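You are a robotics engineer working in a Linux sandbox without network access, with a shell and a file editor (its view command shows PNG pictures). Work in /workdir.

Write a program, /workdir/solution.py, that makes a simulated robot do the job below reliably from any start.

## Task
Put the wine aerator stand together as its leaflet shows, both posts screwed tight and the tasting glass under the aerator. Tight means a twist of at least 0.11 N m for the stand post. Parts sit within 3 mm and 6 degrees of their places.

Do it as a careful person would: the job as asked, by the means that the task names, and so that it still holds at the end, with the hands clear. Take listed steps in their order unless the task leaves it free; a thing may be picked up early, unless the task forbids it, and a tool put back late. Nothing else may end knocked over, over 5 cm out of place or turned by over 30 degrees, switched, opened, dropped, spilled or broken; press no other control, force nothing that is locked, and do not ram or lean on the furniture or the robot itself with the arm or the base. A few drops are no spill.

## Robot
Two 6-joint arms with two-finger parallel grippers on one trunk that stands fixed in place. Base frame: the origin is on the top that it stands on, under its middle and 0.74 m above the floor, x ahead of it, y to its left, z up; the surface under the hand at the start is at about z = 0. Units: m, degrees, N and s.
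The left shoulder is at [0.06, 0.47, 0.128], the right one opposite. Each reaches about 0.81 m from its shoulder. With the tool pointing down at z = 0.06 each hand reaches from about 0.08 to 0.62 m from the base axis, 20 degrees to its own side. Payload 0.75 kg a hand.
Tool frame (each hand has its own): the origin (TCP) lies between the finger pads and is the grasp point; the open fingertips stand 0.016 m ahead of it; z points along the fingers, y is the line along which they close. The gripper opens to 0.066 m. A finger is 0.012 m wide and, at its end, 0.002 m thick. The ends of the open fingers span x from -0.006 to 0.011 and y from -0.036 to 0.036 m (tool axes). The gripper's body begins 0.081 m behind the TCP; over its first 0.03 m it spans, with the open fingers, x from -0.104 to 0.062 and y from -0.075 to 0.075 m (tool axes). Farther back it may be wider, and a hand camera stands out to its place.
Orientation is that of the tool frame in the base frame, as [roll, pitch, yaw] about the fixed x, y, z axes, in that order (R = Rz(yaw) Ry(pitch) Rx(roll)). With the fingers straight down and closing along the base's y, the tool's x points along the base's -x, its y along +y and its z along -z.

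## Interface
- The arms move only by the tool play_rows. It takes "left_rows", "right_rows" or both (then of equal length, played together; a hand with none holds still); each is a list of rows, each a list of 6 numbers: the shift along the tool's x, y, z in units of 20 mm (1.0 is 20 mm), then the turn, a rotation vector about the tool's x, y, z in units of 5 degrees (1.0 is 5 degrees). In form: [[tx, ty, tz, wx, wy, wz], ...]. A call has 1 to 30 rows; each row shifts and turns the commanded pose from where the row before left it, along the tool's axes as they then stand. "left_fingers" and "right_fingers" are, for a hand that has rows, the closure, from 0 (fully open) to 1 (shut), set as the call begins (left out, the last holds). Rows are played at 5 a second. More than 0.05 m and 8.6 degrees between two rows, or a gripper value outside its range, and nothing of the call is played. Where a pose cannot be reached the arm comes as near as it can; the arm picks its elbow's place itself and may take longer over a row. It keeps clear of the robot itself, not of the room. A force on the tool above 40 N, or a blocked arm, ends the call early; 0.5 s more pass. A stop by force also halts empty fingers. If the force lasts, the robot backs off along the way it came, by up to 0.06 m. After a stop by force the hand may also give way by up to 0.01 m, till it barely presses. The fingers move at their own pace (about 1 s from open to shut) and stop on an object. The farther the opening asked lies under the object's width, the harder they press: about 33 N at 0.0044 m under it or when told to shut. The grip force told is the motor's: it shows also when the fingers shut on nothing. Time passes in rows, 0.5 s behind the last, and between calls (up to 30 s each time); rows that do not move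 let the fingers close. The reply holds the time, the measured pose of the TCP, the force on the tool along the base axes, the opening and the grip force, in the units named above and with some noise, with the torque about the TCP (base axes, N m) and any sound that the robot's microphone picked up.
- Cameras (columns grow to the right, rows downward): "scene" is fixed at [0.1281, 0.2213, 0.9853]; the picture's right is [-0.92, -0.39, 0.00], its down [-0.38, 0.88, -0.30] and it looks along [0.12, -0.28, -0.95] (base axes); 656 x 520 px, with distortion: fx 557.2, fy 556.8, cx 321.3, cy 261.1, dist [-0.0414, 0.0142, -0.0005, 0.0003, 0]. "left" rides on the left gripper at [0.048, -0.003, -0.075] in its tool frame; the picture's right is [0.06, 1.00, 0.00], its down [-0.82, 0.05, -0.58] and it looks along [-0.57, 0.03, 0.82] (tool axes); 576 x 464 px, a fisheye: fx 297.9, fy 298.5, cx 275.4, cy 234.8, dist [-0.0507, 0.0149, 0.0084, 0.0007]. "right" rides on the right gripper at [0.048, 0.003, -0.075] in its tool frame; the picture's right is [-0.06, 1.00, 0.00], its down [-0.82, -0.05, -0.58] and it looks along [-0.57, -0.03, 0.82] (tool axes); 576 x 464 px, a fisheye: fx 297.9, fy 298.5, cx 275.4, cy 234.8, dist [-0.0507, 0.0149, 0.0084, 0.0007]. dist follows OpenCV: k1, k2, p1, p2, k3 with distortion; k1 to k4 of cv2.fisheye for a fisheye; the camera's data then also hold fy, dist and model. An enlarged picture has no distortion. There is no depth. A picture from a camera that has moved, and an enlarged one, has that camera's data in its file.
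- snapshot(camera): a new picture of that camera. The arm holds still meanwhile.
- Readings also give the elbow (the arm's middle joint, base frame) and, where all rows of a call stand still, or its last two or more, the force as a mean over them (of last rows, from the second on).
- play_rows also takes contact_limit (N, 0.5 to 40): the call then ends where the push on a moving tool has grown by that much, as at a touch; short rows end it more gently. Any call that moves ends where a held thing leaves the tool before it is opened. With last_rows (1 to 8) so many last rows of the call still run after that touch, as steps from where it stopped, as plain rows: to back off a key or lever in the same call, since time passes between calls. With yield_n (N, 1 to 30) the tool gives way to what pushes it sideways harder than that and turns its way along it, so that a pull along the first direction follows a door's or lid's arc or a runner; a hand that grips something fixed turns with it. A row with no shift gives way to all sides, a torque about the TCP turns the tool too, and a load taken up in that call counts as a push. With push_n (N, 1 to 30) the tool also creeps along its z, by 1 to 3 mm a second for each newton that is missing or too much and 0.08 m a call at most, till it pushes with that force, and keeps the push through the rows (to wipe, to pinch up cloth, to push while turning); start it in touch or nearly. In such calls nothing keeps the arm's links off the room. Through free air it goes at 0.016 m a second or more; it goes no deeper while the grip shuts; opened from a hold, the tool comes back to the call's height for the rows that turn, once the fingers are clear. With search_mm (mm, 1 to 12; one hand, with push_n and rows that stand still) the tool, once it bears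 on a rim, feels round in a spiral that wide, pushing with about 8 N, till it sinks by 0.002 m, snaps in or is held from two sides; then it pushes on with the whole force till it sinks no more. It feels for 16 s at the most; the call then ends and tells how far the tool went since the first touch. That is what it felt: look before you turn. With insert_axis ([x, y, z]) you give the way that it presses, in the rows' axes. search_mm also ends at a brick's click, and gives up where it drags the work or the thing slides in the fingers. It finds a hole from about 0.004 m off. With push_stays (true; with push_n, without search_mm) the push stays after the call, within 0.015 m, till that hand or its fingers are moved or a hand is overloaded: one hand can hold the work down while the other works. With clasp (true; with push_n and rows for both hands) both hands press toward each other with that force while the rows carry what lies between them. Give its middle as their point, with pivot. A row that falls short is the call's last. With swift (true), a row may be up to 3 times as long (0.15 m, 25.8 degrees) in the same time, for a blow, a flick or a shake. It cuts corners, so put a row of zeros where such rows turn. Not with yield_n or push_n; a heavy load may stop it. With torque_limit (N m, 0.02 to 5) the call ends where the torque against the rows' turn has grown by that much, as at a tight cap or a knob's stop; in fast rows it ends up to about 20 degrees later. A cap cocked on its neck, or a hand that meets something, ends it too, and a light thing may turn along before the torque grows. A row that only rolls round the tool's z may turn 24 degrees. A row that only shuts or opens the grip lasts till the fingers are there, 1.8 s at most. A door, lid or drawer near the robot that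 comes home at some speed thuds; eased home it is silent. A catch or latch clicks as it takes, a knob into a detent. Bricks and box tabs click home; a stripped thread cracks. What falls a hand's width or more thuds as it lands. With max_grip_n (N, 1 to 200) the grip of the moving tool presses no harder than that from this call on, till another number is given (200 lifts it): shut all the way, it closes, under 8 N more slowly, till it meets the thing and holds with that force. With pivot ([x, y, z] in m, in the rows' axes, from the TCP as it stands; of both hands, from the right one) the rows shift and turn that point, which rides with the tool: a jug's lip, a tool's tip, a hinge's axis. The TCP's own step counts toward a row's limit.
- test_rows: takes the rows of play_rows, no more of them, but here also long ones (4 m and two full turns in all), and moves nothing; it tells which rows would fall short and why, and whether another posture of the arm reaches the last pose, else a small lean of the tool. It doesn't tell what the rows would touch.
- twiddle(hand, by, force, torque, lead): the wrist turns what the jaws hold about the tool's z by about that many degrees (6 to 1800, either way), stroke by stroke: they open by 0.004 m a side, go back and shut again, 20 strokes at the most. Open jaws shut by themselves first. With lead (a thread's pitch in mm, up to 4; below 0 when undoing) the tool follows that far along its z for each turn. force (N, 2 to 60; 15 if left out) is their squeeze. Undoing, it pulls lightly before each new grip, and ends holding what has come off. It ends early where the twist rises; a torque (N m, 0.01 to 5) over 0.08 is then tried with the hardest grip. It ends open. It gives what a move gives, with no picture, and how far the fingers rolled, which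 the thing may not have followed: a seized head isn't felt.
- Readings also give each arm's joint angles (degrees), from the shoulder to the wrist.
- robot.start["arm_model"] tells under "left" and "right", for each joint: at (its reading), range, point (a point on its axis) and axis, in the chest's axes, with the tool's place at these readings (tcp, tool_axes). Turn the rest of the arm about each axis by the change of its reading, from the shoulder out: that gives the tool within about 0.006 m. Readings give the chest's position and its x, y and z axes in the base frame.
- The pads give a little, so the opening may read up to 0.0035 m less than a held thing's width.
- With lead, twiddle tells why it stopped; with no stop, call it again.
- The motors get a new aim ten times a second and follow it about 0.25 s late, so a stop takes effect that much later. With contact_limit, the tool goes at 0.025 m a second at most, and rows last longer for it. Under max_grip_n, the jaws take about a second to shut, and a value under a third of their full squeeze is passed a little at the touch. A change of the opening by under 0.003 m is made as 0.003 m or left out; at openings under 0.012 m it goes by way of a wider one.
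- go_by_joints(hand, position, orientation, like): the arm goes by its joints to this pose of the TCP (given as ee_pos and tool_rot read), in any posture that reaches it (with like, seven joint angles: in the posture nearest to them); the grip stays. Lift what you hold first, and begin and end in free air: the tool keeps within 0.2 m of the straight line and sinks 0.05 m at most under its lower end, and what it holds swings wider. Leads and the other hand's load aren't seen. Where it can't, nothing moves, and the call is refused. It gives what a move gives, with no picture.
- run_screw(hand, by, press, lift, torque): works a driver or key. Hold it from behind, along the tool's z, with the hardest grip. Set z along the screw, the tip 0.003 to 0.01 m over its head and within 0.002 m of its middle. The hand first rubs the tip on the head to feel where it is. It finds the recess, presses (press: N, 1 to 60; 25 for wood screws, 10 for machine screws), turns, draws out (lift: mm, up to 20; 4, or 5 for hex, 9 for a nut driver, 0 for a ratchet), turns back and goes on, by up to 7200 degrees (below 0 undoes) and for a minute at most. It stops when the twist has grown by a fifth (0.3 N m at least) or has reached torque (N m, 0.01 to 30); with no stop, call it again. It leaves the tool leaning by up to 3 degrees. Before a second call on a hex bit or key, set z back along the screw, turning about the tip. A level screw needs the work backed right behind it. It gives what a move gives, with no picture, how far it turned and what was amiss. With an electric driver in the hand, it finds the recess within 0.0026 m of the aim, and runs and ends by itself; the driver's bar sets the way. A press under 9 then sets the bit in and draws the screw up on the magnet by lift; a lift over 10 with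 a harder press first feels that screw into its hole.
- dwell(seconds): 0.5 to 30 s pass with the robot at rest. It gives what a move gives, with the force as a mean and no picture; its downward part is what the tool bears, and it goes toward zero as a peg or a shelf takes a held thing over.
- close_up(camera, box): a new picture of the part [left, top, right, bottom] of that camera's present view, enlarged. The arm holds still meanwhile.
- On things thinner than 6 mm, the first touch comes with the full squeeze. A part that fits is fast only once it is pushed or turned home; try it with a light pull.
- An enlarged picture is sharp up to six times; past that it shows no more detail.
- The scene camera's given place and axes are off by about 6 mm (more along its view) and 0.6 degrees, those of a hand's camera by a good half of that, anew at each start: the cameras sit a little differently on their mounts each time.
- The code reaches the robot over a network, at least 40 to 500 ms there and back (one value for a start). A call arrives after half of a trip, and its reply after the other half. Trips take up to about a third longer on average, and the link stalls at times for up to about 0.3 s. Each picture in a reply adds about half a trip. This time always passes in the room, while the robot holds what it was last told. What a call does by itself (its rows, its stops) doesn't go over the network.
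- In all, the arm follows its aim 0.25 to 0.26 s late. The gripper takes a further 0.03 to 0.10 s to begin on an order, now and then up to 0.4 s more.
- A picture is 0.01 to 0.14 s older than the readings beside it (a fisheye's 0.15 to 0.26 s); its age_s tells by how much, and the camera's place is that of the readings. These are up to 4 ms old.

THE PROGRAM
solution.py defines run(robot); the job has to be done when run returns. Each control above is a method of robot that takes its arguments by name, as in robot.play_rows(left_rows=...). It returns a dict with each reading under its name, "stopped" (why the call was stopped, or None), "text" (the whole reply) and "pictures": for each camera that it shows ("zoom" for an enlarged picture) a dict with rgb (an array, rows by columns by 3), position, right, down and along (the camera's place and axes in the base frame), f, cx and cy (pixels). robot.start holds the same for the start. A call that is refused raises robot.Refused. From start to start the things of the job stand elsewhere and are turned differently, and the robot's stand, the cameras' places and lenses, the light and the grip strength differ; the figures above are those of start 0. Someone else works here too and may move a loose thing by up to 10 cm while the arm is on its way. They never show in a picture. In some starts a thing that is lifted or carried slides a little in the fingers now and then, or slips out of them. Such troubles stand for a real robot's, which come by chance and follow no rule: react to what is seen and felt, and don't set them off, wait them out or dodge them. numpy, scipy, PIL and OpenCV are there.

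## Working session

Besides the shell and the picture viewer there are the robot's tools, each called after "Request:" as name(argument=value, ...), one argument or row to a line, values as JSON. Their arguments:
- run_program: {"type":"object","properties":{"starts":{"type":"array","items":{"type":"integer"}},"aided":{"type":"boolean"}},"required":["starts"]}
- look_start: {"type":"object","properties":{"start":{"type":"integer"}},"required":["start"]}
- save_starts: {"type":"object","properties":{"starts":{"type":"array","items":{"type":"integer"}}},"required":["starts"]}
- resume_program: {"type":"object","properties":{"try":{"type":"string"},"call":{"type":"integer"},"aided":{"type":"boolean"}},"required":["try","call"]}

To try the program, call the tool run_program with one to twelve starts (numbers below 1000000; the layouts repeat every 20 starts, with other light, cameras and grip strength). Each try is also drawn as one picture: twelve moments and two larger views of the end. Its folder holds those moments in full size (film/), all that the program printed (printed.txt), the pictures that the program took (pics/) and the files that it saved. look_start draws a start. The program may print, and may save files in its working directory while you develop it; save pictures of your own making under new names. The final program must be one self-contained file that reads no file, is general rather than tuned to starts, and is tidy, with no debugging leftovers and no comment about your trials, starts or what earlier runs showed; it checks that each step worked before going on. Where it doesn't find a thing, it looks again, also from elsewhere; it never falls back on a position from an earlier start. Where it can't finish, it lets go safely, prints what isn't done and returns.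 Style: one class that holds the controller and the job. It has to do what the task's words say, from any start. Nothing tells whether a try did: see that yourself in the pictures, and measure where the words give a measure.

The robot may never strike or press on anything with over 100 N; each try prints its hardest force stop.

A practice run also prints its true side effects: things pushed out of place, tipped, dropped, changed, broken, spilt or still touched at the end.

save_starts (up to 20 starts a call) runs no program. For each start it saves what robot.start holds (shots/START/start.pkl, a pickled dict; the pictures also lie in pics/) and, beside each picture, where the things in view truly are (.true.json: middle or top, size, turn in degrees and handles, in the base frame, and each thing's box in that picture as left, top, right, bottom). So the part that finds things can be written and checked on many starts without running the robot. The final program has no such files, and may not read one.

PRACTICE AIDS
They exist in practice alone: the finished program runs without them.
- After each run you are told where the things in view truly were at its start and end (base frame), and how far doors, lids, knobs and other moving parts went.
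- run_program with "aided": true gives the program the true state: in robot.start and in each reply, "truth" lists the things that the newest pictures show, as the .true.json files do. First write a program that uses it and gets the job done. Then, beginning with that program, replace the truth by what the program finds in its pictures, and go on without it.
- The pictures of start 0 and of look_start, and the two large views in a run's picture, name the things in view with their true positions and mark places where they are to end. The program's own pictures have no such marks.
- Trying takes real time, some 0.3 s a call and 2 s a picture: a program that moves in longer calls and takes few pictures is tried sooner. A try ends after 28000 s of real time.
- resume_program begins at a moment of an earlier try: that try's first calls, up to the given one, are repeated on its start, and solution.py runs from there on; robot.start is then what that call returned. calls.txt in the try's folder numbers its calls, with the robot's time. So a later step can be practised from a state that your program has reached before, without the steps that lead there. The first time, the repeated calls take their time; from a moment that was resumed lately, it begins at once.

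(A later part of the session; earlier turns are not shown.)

View /workdir/v/a.png

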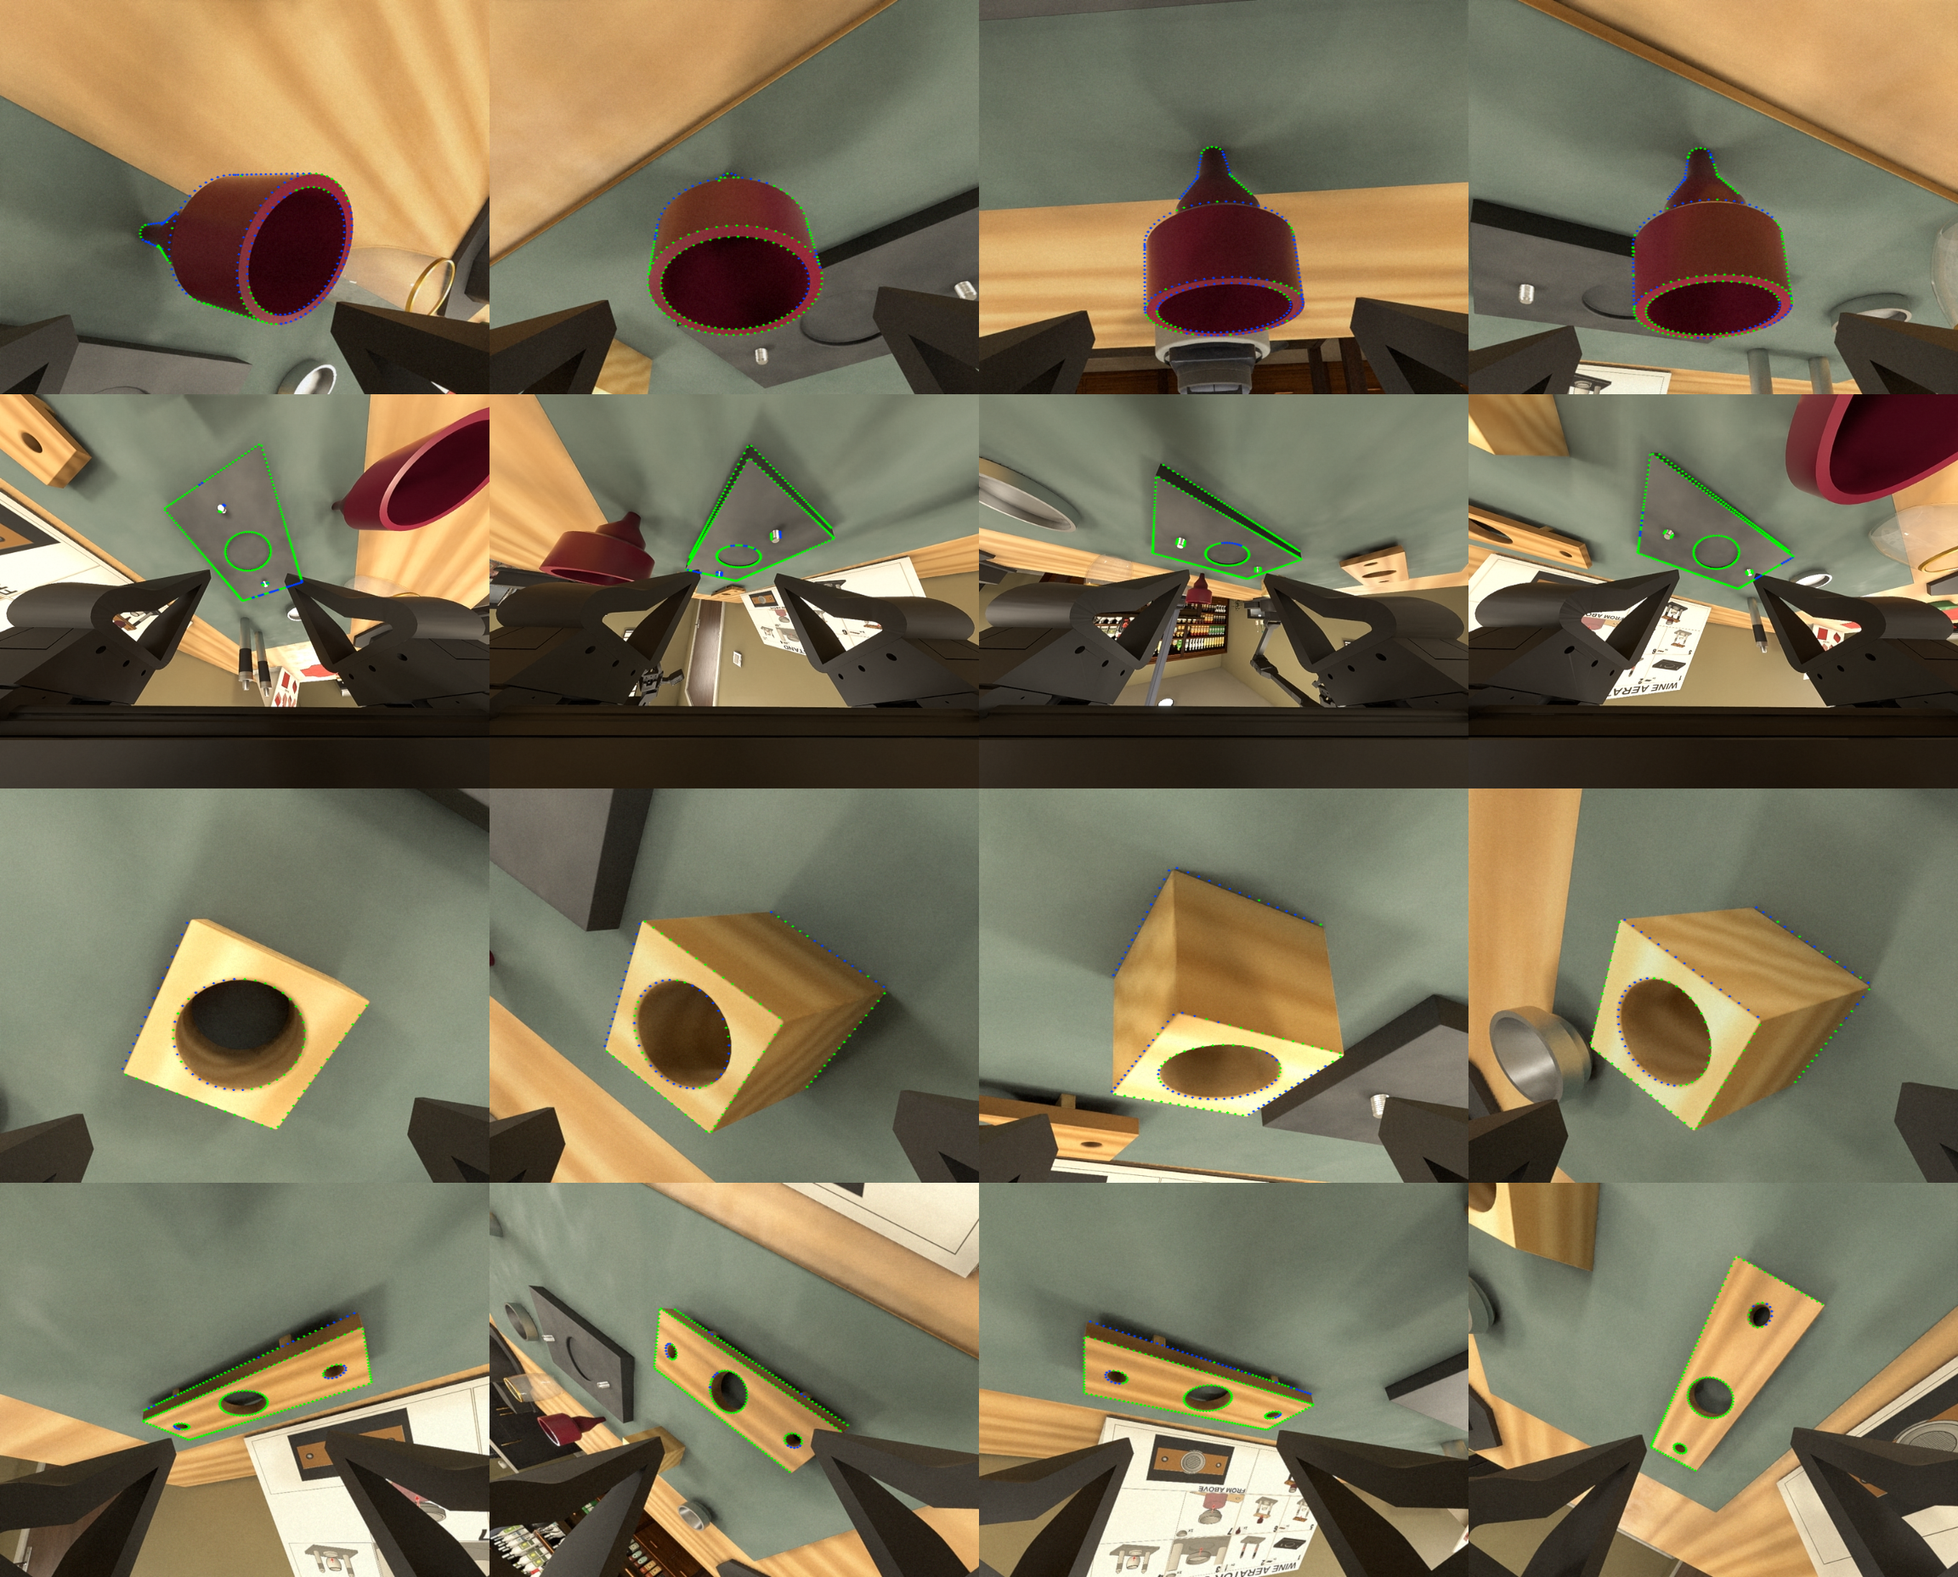

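```bash
cd /workdir && wc -l src/*.py dev/*.py && cat src/00_head.py src/10_geometry.py
```

```text
    54 src/00_head.py
   112 src/10_geometry.py
   159 src/20_shapes.py
    99 src/30_edges.py
   250 src/40_arms.py
    21 src/50_finding.py
   192 src/60_controller.py
   887 dev/_cat.py
   134 dev/all.py
    34 dev/base.py
     7 dev/build.py
    34 dev/cal.py
    28 dev/dims.py
    17 dev/dims2.py
    22 dev/dims3.py
    25 dev/dims4.py
    32 dev/e1.py
     8 dev/e2.py
    49 dev/e3.py
     7 dev/e4.py
    14 dev/e5.py
    17 dev/fine.py
    58 dev/fing.py
    26 dev/kin.py
    35 dev/lib.py
    29 dev/logged.py
     6 dev/t1.py
    12 dev/t2.py
    71 dev/t3.py
    27 dev/t4.py
    15 dev/t5.py
    23 dev/t6.py
    75 dev/vis.py
  2579 total
"""Puts the wine aerator stand together: posts, drip dish, glass, bridge, aerator, strainer."""

from types import SimpleNamespace

import cv2
import numpy as np
from scipy.spatial.transform import Rotation

UPPER_ARM, FOREARM, HAND = np.array([0.0595, 0, 0.3]), 0.3, 0.1997
JOINT_RANGE = np.radians([[-150, -95, 33, -100, 15, -165], [150, 66, 165, 100, 120, 165]])
FRICTION = np.radians([0.15, 0.25, 0.25, 0.05, 0.1, 0.15])
LOADED_FRICTION = np.radians([0, 0.55, 0.2, 0, 0, 0])
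ERROR_SIZES = np.array([
    [0.004, 0.004, 0.002, 0.004, 0.004, 0.001],
    [0.015, 0.01, 0.01, 0.04, 0.04, 0.04],
    [1e-5, 0.012, 0.012, 0.01, 0.01, 1e-5],
    [0.003, 0.003, 0.003, 0.005, 0.005, 0.005],
    [0.0007, 0.0007, 0.0007, 0.003, 0.003, 0.003]])

FINGER_EDGES = np.array([[(13.9, 14.9, -12), (8.6, 2.1, 16)], [(8.6, 0, 16), (-1.3, 0, 16)],
                         [(-1.3, 0, 16), (-20.1, 5.3, -35)]])
FINGER_SECTIONS = np.array([(-74, -31, 25, 8, 27), (-58, -31, 25, 7, 27), (-38, -21, 21, 5, 27), (16, -2, 9, 0, 2)])
GRIPPER_BOXES = np.array([[(-20, -75, -99), (20, 75, -74)], [(-34, -36, -170), (31, 36, -91)],
                          [(38, -10, -100), (62, 10, -73)], [(-118, -24, -135), (-88, 24, -96)],
                          [(-88, -24, -150), (-45, 24, -104)]])
LINK_RADIUS = 0.035
TRAVEL_ROOM = 0.018
FAR = 0.08
OPEN = 0.066
POST_Y = 0.0625

SURVEY = [((0.30, 0.15, 0.24), -10, 0), ((0.22, 0.04, 0.22), -100, 15), ((0.17, 0.16, 0.24), -85, 0),
          ((0.36, 0.22, 0.24), -165, 0), ((0.18, 0.35, 0.25), -70, 0), ((0.24, 0.31, 0.26), 5, 5)]
PARKED = (0.27, 0.44, 0.29)

IMAGE_CIRCLE = 1.0
EDGE_NOISE = 1.5

ANY = (0, 0, 0)
LIGHTER = (1 / 3, 1 / 3, 1 / 3)
DARKER = (-1 / 3, -1 / 3, -1 / 3)
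OFF_MAT = (2, -2, 0)
OFF_RED = (-0.7, 0.7, 0)
OFF_GOLD = (-0.7, 0, 0.7)



class Setback(Exception):
    """A step did not work out; the job looks again and tries anew."""


class Blocked(Setback):
    """The arm has no way to where it should go."""


# ---------------------------------------------------------------- rigid frames

def frame(position=(0, 0, 0), rotvec=(0, 0, 0)):
    pose = np.eye(4)
    pose[:3, :3] = cv2.Rodrigues(np.array(rotvec, float))[0]
    pose[:3, 3] = position
    return pose


def inverse(pose):
    out = np.eye(4)
    out[:3, :3] = pose[:3, :3].T
    out[:3, 3] = -pose[:3, :3].T @ pose[:3, 3]
    return out


def apply(pose, points):
    return np.asarray(points, float) @ pose[:3, :3].T + pose[:3, 3]


def unit(vectors):
    return vectors / (np.linalg.norm(vectors, axis=-1, keepdims=True) + 1e-12)


def rotation_vector(matrix):
    return Rotation.from_matrix(matrix).as_rotvec()


def difference(goal, pose):
    """Shift and turn, along the outer axes, that take pose to goal."""
    return np.r_[goal[:3, 3] - pose[:3, 3], rotation_vector(goal[:3, :3] @ pose[:3, :3].T)]


def displaced(pose, step, pivot=None):
    """The pose turned by step[3:] about a pivot (its own origin if none) and shifted by step[:3]."""
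    pivot = pose[:3, 3] if pivot is None else pivot
    return frame(pivot + step[:3], step[3:]) @ frame(-pivot) @ pose


def raised(pose, height):
    return frame((0, 0, height)) @ pose


def spun(angle):
    return frame(rotvec=(0, 0, angle))


def between(start, goal, count):
    step = difference(goal, start)
    return [displaced(start, step * (k + 1) / count) for k in range(count)]


def tool_pose(position, heading=0.0, lean=0.0):
    """Fingers down, then pointing out towards the heading by the lean (both in degrees)."""
    turn = spun(np.radians(heading)) @ frame(rotvec=(0, np.pi - np.radians(lean), 0))
    return frame(position) @ turn


def tilt_of(pose):
    return np.degrees(np.arccos(np.clip(pose[2, 2], -1, 1)))


def spread(across, up, tilt, turn):
    """Uncertainty of a pose (metres and degrees), one column for each way in which it may be off."""
    return np.diag([across, across, up, *np.radians([tilt, tilt, turn])])


# ---------------------------------------------------------------- cameras

def make_view(picture):
    pose = frame(picture["position"])
    axes = np.column_stack([picture[key] for key in ("right", "down", "along")])
    pose[:3, :3] = Rotation.from_matrix(axes).as_matrix()
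    rgb = np.asarray(picture["rgb"], np.float32)
    view = SimpleNamespace(
        rgb=rgb, pose=pose, fisheye=picture.get("model") == "fisheye",
        focal=np.array([picture["f"], picture.get("fy", picture["f"])]),
        centre=np.array([picture["cx"], picture["cy"]]),
        dist=np.array(picture.get("dist", np.zeros(5)), float),
        usable=np.zeros(rgb.shape[:2], np.float32))
    view.usable[3:-3, 3:-3] = 1
    if view.fisheye:
        rows, columns = np.indices(view.usable.shape)
        view.usable *= np.hypot(columns - view.centre[0], rows - view.centre[1]) < IMAGE_CIRCLE * view.focal[0]
    return view


def project(view, points):
    local = (points - view.pose[:3, 3]) @ view.pose[:3, :3]
    k = view.dist
    if view.fisheye:
        radius = np.hypot(local[..., 0], local[..., 1]) + 1e-12
        angle = np.arctan2(radius, local[..., 2])
        a2 = np.minimum(angle ** 2, 2.0)
        gain = angle * (1 + a2 * (k[0] + a2 * (k[1] + a2 * (k[2] + a2 * k[3])))) / radius
        return local[..., :2] * gain[..., None] * view.focal + view.centre
    x, y = np.moveaxis(local[..., :2] / np.maximum(local[..., 2:], 1e-3), -1, 0)
    r2 = np.minimum(x * x + y * y, 1.5)
    gain = 1 + r2 * (k[0] + r2 * (k[1] + r2 * k[4]))
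    bent = [x * gain + 2 * k[2] * x * y + k[3] * (r2 + 2 * x * x),
            y * gain + 2 * k[3] * x * y + k[2] * (r2 + 2 * y * y)]
    return np.stack(bent, -1) * view.focal + view.centre


def sample(image, pixels):
    """Values of an image at sub-pixel places; zero outside it."""
    flat = pixels.reshape(-1, 2).astype(np.float32)
    width = 64 + len(flat) // 10000
    grid = np.pad(flat, ((0, width - len(flat) % width), (0, 0))).reshape(-1, width, 2)
    values = cv2.remap(image, np.clip(grid, -1e4, 1e4), None, cv2.INTER_LINEAR)
    return values.reshape(-1, *image.shape[2:])[:len(flat)].reshape(pixels.shape[:-1] + image.shape[2:])
```

```bash
cd /workdir && cat src/20_shapes.py src/30_edges.py
```

```text
# ---------------------------------------------------------------- shapes (origin in the middle of the foot)

def outline_rows(points, along, outward, tone=ANY):
    """Outline points, each with its tangent, its outward direction and the colour change across it."""
    return np.stack(np.broadcast_arrays(points, along, outward, np.array(tone)), 1).astype(float)


def ring(radius, z, tone=ANY, y=0.0):
    count = int(np.clip(radius / 0.0004, 16, 64))
    angle = np.arange(count) * 2 * np.pi / count
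    radial = np.column_stack([np.cos(angle), np.sin(angle), np.zeros(count)])
    return outline_rows(radial * radius + [0, y, z], radial[:, [1, 0, 2]] * [-1, 1, 0], radial, tone)


def segment(start, end, outward, tone=ANY, step=0.003):
    start, end = np.array(start, float), np.array(end, float)
    count = max(2, int(np.linalg.norm(end - start) / step))
    points = start + np.outer((np.arange(count) + 0.5) / count, end - start)
    return outline_rows(points, unit(end - start), np.array(outward), tone)


def lathe(outside, inside, rings, tones=ANY, band=None):
    """A turned part from its (radius, height) profile in mm: up the outside, then down the inside."""
    polygon = np.array([(0, 0), *outside, *inside, (0, (inside or outside)[-1][1])])
    section = np.zeros(np.int32(polygon.max(0)[::-1] * 4 + 16), np.uint8)
    cv2.fillPoly(section, [np.round(polygon * 4 + 8).astype(np.int32)], 1)
    section[:, :9] = section[:, 9:10]
    space = np.ones((int(outside[-1][1] + 2000 * FAR), int(max(outside)[0] + 1000 * FAR)), np.uint8)
    cv2.fillPoly(space, [np.round(np.add([(0, 0), *outside, (0, outside[-1][1])], (0, 1000 * FAR))).astype(np.int32)], 0)
    nearness = np.maximum(FAR - cv2.distanceTransform(space, cv2.DIST_L2, cv2.DIST_MASK_PRECISE) / 1000, 0)
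    profile = np.array(outside) / 1000
    radius, height = profile.max(0)
    circles = [ring(r / 1000, z / 1000, *tone) for r, z, *tone in rings]
    return SimpleNamespace(
        round=True, profile=profile, radius=radius, height=height, band=band, nearness=nearness,
        reach=np.hypot(radius, height / 2), tones=np.broadcast_to(tones, (len(profile) - 1, 3)),
        section=cv2.erode(section, np.ones((5, 5), np.uint8)), rings=np.vstack([np.zeros((0, 4, 3)), *circles]))


def slab(width, length, height, holes=(), tones=(ANY, ANY, ANY), step=0.003):
    """A plate in mm with holes (y, radius, depth). Tones: top against the ground, top against side, foot."""
    half = np.array([width, length]) / 2000
    return SimpleNamespace(round=False, half=half, height=height / 1000, holes=np.reshape(holes, (-1, 3)) / 1000,
                           reach=np.hypot(np.hypot(*half), height / 2000), tones=tones, step=step)


def lathe_outline(shape, eye):
    rows = [shape.rings]
    distance, bearing = np.hypot(eye[0], eye[1]) + 1e-9, np.arctan2(eye[1], eye[0])
    for (r0, z0), (r1, z1), tone in zip(shape.profile, shape.profile[1:], shape.tones):
        cosine = (r0 + (r1 - r0) * (eye[2] - z0) / max(z1 - z0, 1e-9)) / distance
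        if z1 - z0 > 0.0035 and abs(cosine) < 0.97:
            for angle in bearing + np.arccos(cosine) * np.array([-1, 1]):
                c, s = np.cos(angle), np.sin(angle)
                rows.append(segment((r0 * c, r0 * s, z0), (r1 * c, r1 * s, z1), (c, s, 0), tone, 0.002))
    if shape.band:
        inner, outer, low, high = np.array(shape.band) / 1000
        for radius, z in (inner, low), (inner, high), (outer, low), (outer, high):
            edge = ring(radius, z)
            facing = np.sum(unit(eye - edge[:, 0]) * edge[:, 2], 1) * (1 if radius == outer else -1)
            rows.append(edge[(facing > 0.3) | ((eye[2] > z) == (z == high))])
    return np.vstack(rows)


def slab_outline(shape, eye):
    top = np.array([0, 0, shape.height])
    rows = [ring(radius, shape.height, ANY, y) for y, radius, _ in shape.holes]
    for outward in np.array([[1, 0, 0], [0, 1, 0], [-1, 0, 0], [0, -1, 0]]):
        middle = outward * np.r_[shape.half, 0]
        wing = np.abs(outward[[1, 0, 2]]) * np.r_[shape.half, 0]
        edge = segment(middle - wing + top, middle + wing + top, outward, shape.tones[0], shape.step)
        facing = unit(eye - edge[:, 0]) @ outward
        rows.append(edge[facing < 0])
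        crease, foot = edge[facing > 0.1], edge[facing > 0.1]
        crease[:, 3], foot[:, 3] = shape.tones[1:]
        foot[:, 0] -= top
        rows += [crease, foot] if shape.height > 0.011 else [crease]
    return np.vstack(rows)


def is_solid(shape, points):
    if shape.round:
        cells = np.stack([np.hypot(points[..., 0], points[..., 1]), points[..., 2]], -1) * 4000 + 8
        return sample(shape.section, cells) > 0
    inside = np.all(np.abs(points[..., :2]) < shape.half - 0.0005, -1)
    inside &= np.abs(points[..., 2] - shape.height / 2) < shape.height / 2 - 0.0005
    for y, radius, depth in shape.holes:
        inside &= (np.hypot(points[..., 0], points[..., 1] - y) > radius) | (points[..., 2] < shape.height - depth)
    return inside


def moved_outline(pose, outline):
    out = outline.copy()
    out[:, :3] = outline[:, :3] @ pose[:3, :3].T
    out[:, 0] += pose[:3, 3]
    return out


def is_hidden(points, eye, bodies):
    """Which of the points the bodies, given as (shape, pose), hide from the eye."""
    hidden = np.zeros(len(points), bool)
    for shape, pose in bodies:
        if shape.round and shape.band:
            continue
        local, start = apply(inverse(pose), points), apply(inverse(pose), eye)
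        rays, middle = unit(start - local), np.array([0, 0, shape.height / 2])
        nearest = np.sum((middle - local) * rays, 1)
        miss = np.linalg.norm(local + rays * nearest[:, None] - middle, axis=1)
        near = (miss < shape.reach) & (nearest > -shape.reach)
        if near.any():
            first = np.maximum(nearest[near] - shape.reach, 0.001)
            last = np.minimum(nearest[near] + shape.reach, np.linalg.norm(start - local[near], axis=1))
            probes = local[near, None] + rays[near, None] * np.linspace(first, last, 48).T[..., None]
            hidden[near] |= is_solid(shape, probes).any(1)
    return hidden


def outliner(members, others=()):
    """For fit(): the visible outline of a rigid group of (shape, place in the group) among other bodies."""
    def outline_of(view, pose):
        eye = apply(inverse(pose), view.pose[:3, 3])
        rows = np.vstack([
            moved_outline(place, (lathe_outline if shape.round else slab_outline)(shape, apply(inverse(place), eye)))
            for shape, place in members])
        bodies = [*members, *((shape, inverse(pose) @ place) for shape, place in others)]
        return rows[~is_hidden(rows[:, 0], eye, bodies)]
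    return outline_of


SHAPES = {
    "table": slab(1500, 2000, 100),
    "trunk": lathe([(58, 0), (58, 25), (40, 30), (40, 600)], [], []),
    "arm stand": lathe([(110, 0), (110, 20), (75, 30), (75, 130)], [], []),
    "leaflet": slab(20, 900, 330),
    "unknown": slab(500, 900, 160),
    "board": slab(330, 770, 10, tones=(OFF_MAT,) * 3, step=0.01),
    "block": slab(48, 48, 52, [(0, 17, 52)]),
    "base": slab(110, 180, 16, [(0, 30.3, 4)], (ANY, DARKER, LIGHTER)),
    "bridge": slab(52, 160, 12, [(0, 17.2, 12), (-62.5, 6.2, 12), (62.5, 6.2, 12)]),
    "stud": lathe([(4, 0), (4, 10.5), (3, 12)], [], [], DARKER),
    "post": lathe([(11, 0), (11, 85), (11.1, 85), (11.1, 125), (11, 125), (11, 135), (4.8, 135), (4.8, 144), (3.5, 147)],
                  [], [(11, 0), (11.1, 85), (11.1, 125), (11, 135), (3.5, 147)]),
    "dish": lathe([(29, 0), (29, 16)], [(25.5, 16), (25.5, 4)], [(29, 0), (29, 16), (25.5, 16), (25.5, 4)]),
    "glass": lathe([(17, 0), (21, 5), (24.5, 13), (27, 24), (27.8, 34), (27.2, 46), (25.6, 58), (23.5, 69), (23.5, 72)], [], [],
                   band=(22.3, 24, 69, 72)),
    "aerator": lathe([(4.5, 0), (7, 16), (16, 34), (16, 50), (24, 50), (27, 53), (27, 85)], [(23, 85), (23, 60)],
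                     [(4.5, 0, OFF_RED), (27, 53), (27, 85), (23, 85, LIGHTER)], OFF_RED),
    "strainer": lathe([(19, 0), (21.5, 14), (28, 14), (28, 26)], [(24, 26), (17, 4)],
                      [(28, 14), (28, 26), (24, 26), (17, 4)]),
}
LEAFLET = frame((0.195, 0, 0), (0, np.radians(35), 0))


def make_thing(kind, pose):
    members = [(SHAPES[kind], np.eye(4))]
    if kind == "base":
        members += [(SHAPES["stud"], frame((0, y, SHAPES["base"].height))) for y in (-POST_Y, POST_Y)]
    return SimpleNamespace(kind=kind, shape=SHAPES[kind], members=members, pose=pose)

# ---------------------------------------------------------------- fitting outlines to pictures

def trace(view, outline, pose, pivot):
    """Pixels, image normals and motion Jacobian of the outline points that the view can show."""
    points = apply(pose, outline[:, 0])
    pixels = project(view, points)
    shown = sample(view.usable, pixels) > 0.99
    outline, points, pixels = outline[shown], points[shown], pixels[shown]
    slope = np.stack([project(view, points + 1e-5 * axis) - pixels for axis in np.eye(3)], -1) / 1e-5
    along = unit(np.einsum("nij,nj->ni", slope, outline[:, 1] @ pose[:3, :3].T))
    normals = along[:, ::-1] * [1, -1]
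    push = np.einsum("ni,nij->nj", normals, slope)
    side = np.where(np.sum(push * (outline[:, 2] @ pose[:3, :3].T), 1) < 0, -1, 1)[:, None]
    normals, push = normals * side, push * side
    return outline, pixels, normals, np.hstack([push, np.cross(points - pivot, push)])


def find_edges(view, pixels, normals, tones, reach):
    """Offsets (pixels) and strengths (0 to 1) of the clearest edges along each normal.

    A tone is the colour change expected outwards across the edge; without one any change counts.
    """
    steps = np.arange(-reach - 1.5, reach + 1.51, 0.5)
    line = pixels[:, None] + normals[:, None] * steps[:, None]
    along = (normals[:, ::-1] * [1, -1])[:, None]
    profile = sum(sample(view.rgb, line + along * k) for k in (-1.5, -0.5, 0.5, 1.5)) / 4
    change = (profile[:, 4:] - profile[:, :-4] + 2 * (profile[:, 3:-1] - profile[:, 1:-3])) / 2
    level = (profile[:, 4:] + profile[:, :-4]) / 2 + 25
    toned = np.einsum("nmc,nc->nm", change / level, tones)
    size = np.linalg.norm(change, axis=2) / np.sqrt(3)
    contrast = np.where(tones.any(1)[:, None], toned, size / level.mean(2))
    before, here, after = size[:, :-2], size[:, 1:-1], size[:, 2:]
    peak = (here > before) & (here >= after) & (sample(view.usable, line[:, 3:-3]) > 0.5)
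    strength = np.clip((contrast[:, 1:-1] - 0.03) / (np.abs(contrast[:, 1:-1]) + 0.06), 0, 1) * peak
    offset = steps[3:-3] + 0.25 * (before - after) / np.minimum(before - 2 * here + after, -1e-6) * peak
    best = np.argsort(-strength, axis=1)[:, :3 + int(reach) // 2]
    return np.take_along_axis(offset, best, 1), np.take_along_axis(strength, best, 1)


def best_sample(offsets, strengths, jacobian, rng):
    """Annealed random search for the step (in standard deviations) that lays most points on edges."""
    reach = np.abs(offsets).max() + 4
    grid = np.arange(-reach, reach, 0.25)
    index = np.arange(len(offsets))
    scale = np.sqrt(np.mean(np.sum(jacobian ** 2, 1)))
    seeds, width = np.zeros((1, jacobian.shape[1])), 1.25
    while True:
        blur = max(0.7, 0.35 * width * scale)
        table = np.max(strengths[..., None] * np.exp(-0.5 * ((grid - offsets[..., None]) / blur) ** 2), 1)
        steps = seeds[rng.integers(len(seeds), size=1200)] + width * rng.normal(size=(1200, seeds.shape[1]))
        steps[:len(seeds)] = seeds
        cells = np.clip((steps @ jacobian.T + reach) * 4 + 0.5, 0, len(grid) - 1).astype(int)
        score = table[index, cells].mean(1) - 0.002 * np.sum(steps ** 2, 1)
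        seeds = steps[np.argsort(-score)[:24]]
        if width * scale < 1.2:
            return seeds[0]
        width *= 0.55


def fit(views, outline_of, start, doubt, pivot=None):
    """Fit a pose to the edges in the views; outline_of(view, pose) gives the points to look for.

    Returns the pose, its information matrix, the share of the points that lie on edges and their number.
    """
    pivot = start[:3, 3] if pivot is None else pivot
    rng = np.random.default_rng(0)
    total = np.zeros(doubt.shape[1])
    result = SimpleNamespace(pose=start, information=np.zeros((6, 6)), score=0.0, count=0)
    for narrowing in (1.0, 0.25, 0.0, 0.0):
        found = []
        for view in views:
            outline = outline_of(view, result.pose)
            if len(outline):
                found.append((view, *trace(view, outline, result.pose, pivot + doubt[:3] @ total)))
        found = [item for item in found if len(item[1])]
        if sum(len(item[1]) for item in found) < 12:
            return SimpleNamespace(pose=start, information=np.zeros((6, 6)), score=0.0, count=0)
        motion = np.vstack([item[4] for item in found])
        jacobian = motion @ doubt
        reach = np.clip(3 * narrowing * np.percentile(np.linalg.norm(jacobian, axis=1), 90), 3, 60)
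        edges = [find_edges(view, pixels, normals, outline[:, 3], reach)
                 for view, outline, pixels, normals, _ in found]
        offsets, strengths = (np.vstack(column) for column in zip(*edges))
        step = np.zeros(len(total))
        if narrowing:
            step = narrowing * best_sample(offsets, strengths, narrowing * jacobian, rng)
        for width in (1.5, 1.0, 1.0, 0.7, 0.7, 0.7):
            gaps = offsets - (jacobian @ step)[:, None]
            weights = strengths * np.exp(-0.5 * (gaps / width) ** 2)
            pick = np.arange(len(gaps)), np.argmax(weights, 1)
            weight = weights[pick] / EDGE_NOISE ** 2
            normal = jacobian.T @ (jacobian * weight[:, None]) + np.eye(len(step))
            step += np.linalg.solve(normal, jacobian.T @ (weight * gaps[pick]) - total - step)
        total += step
        result = SimpleNamespace(
            pose=displaced(start, doubt @ total, pivot), information=motion.T @ (motion * weight[:, None]),
            score=float(weights[pick].mean()), count=len(gaps))
    return result
```

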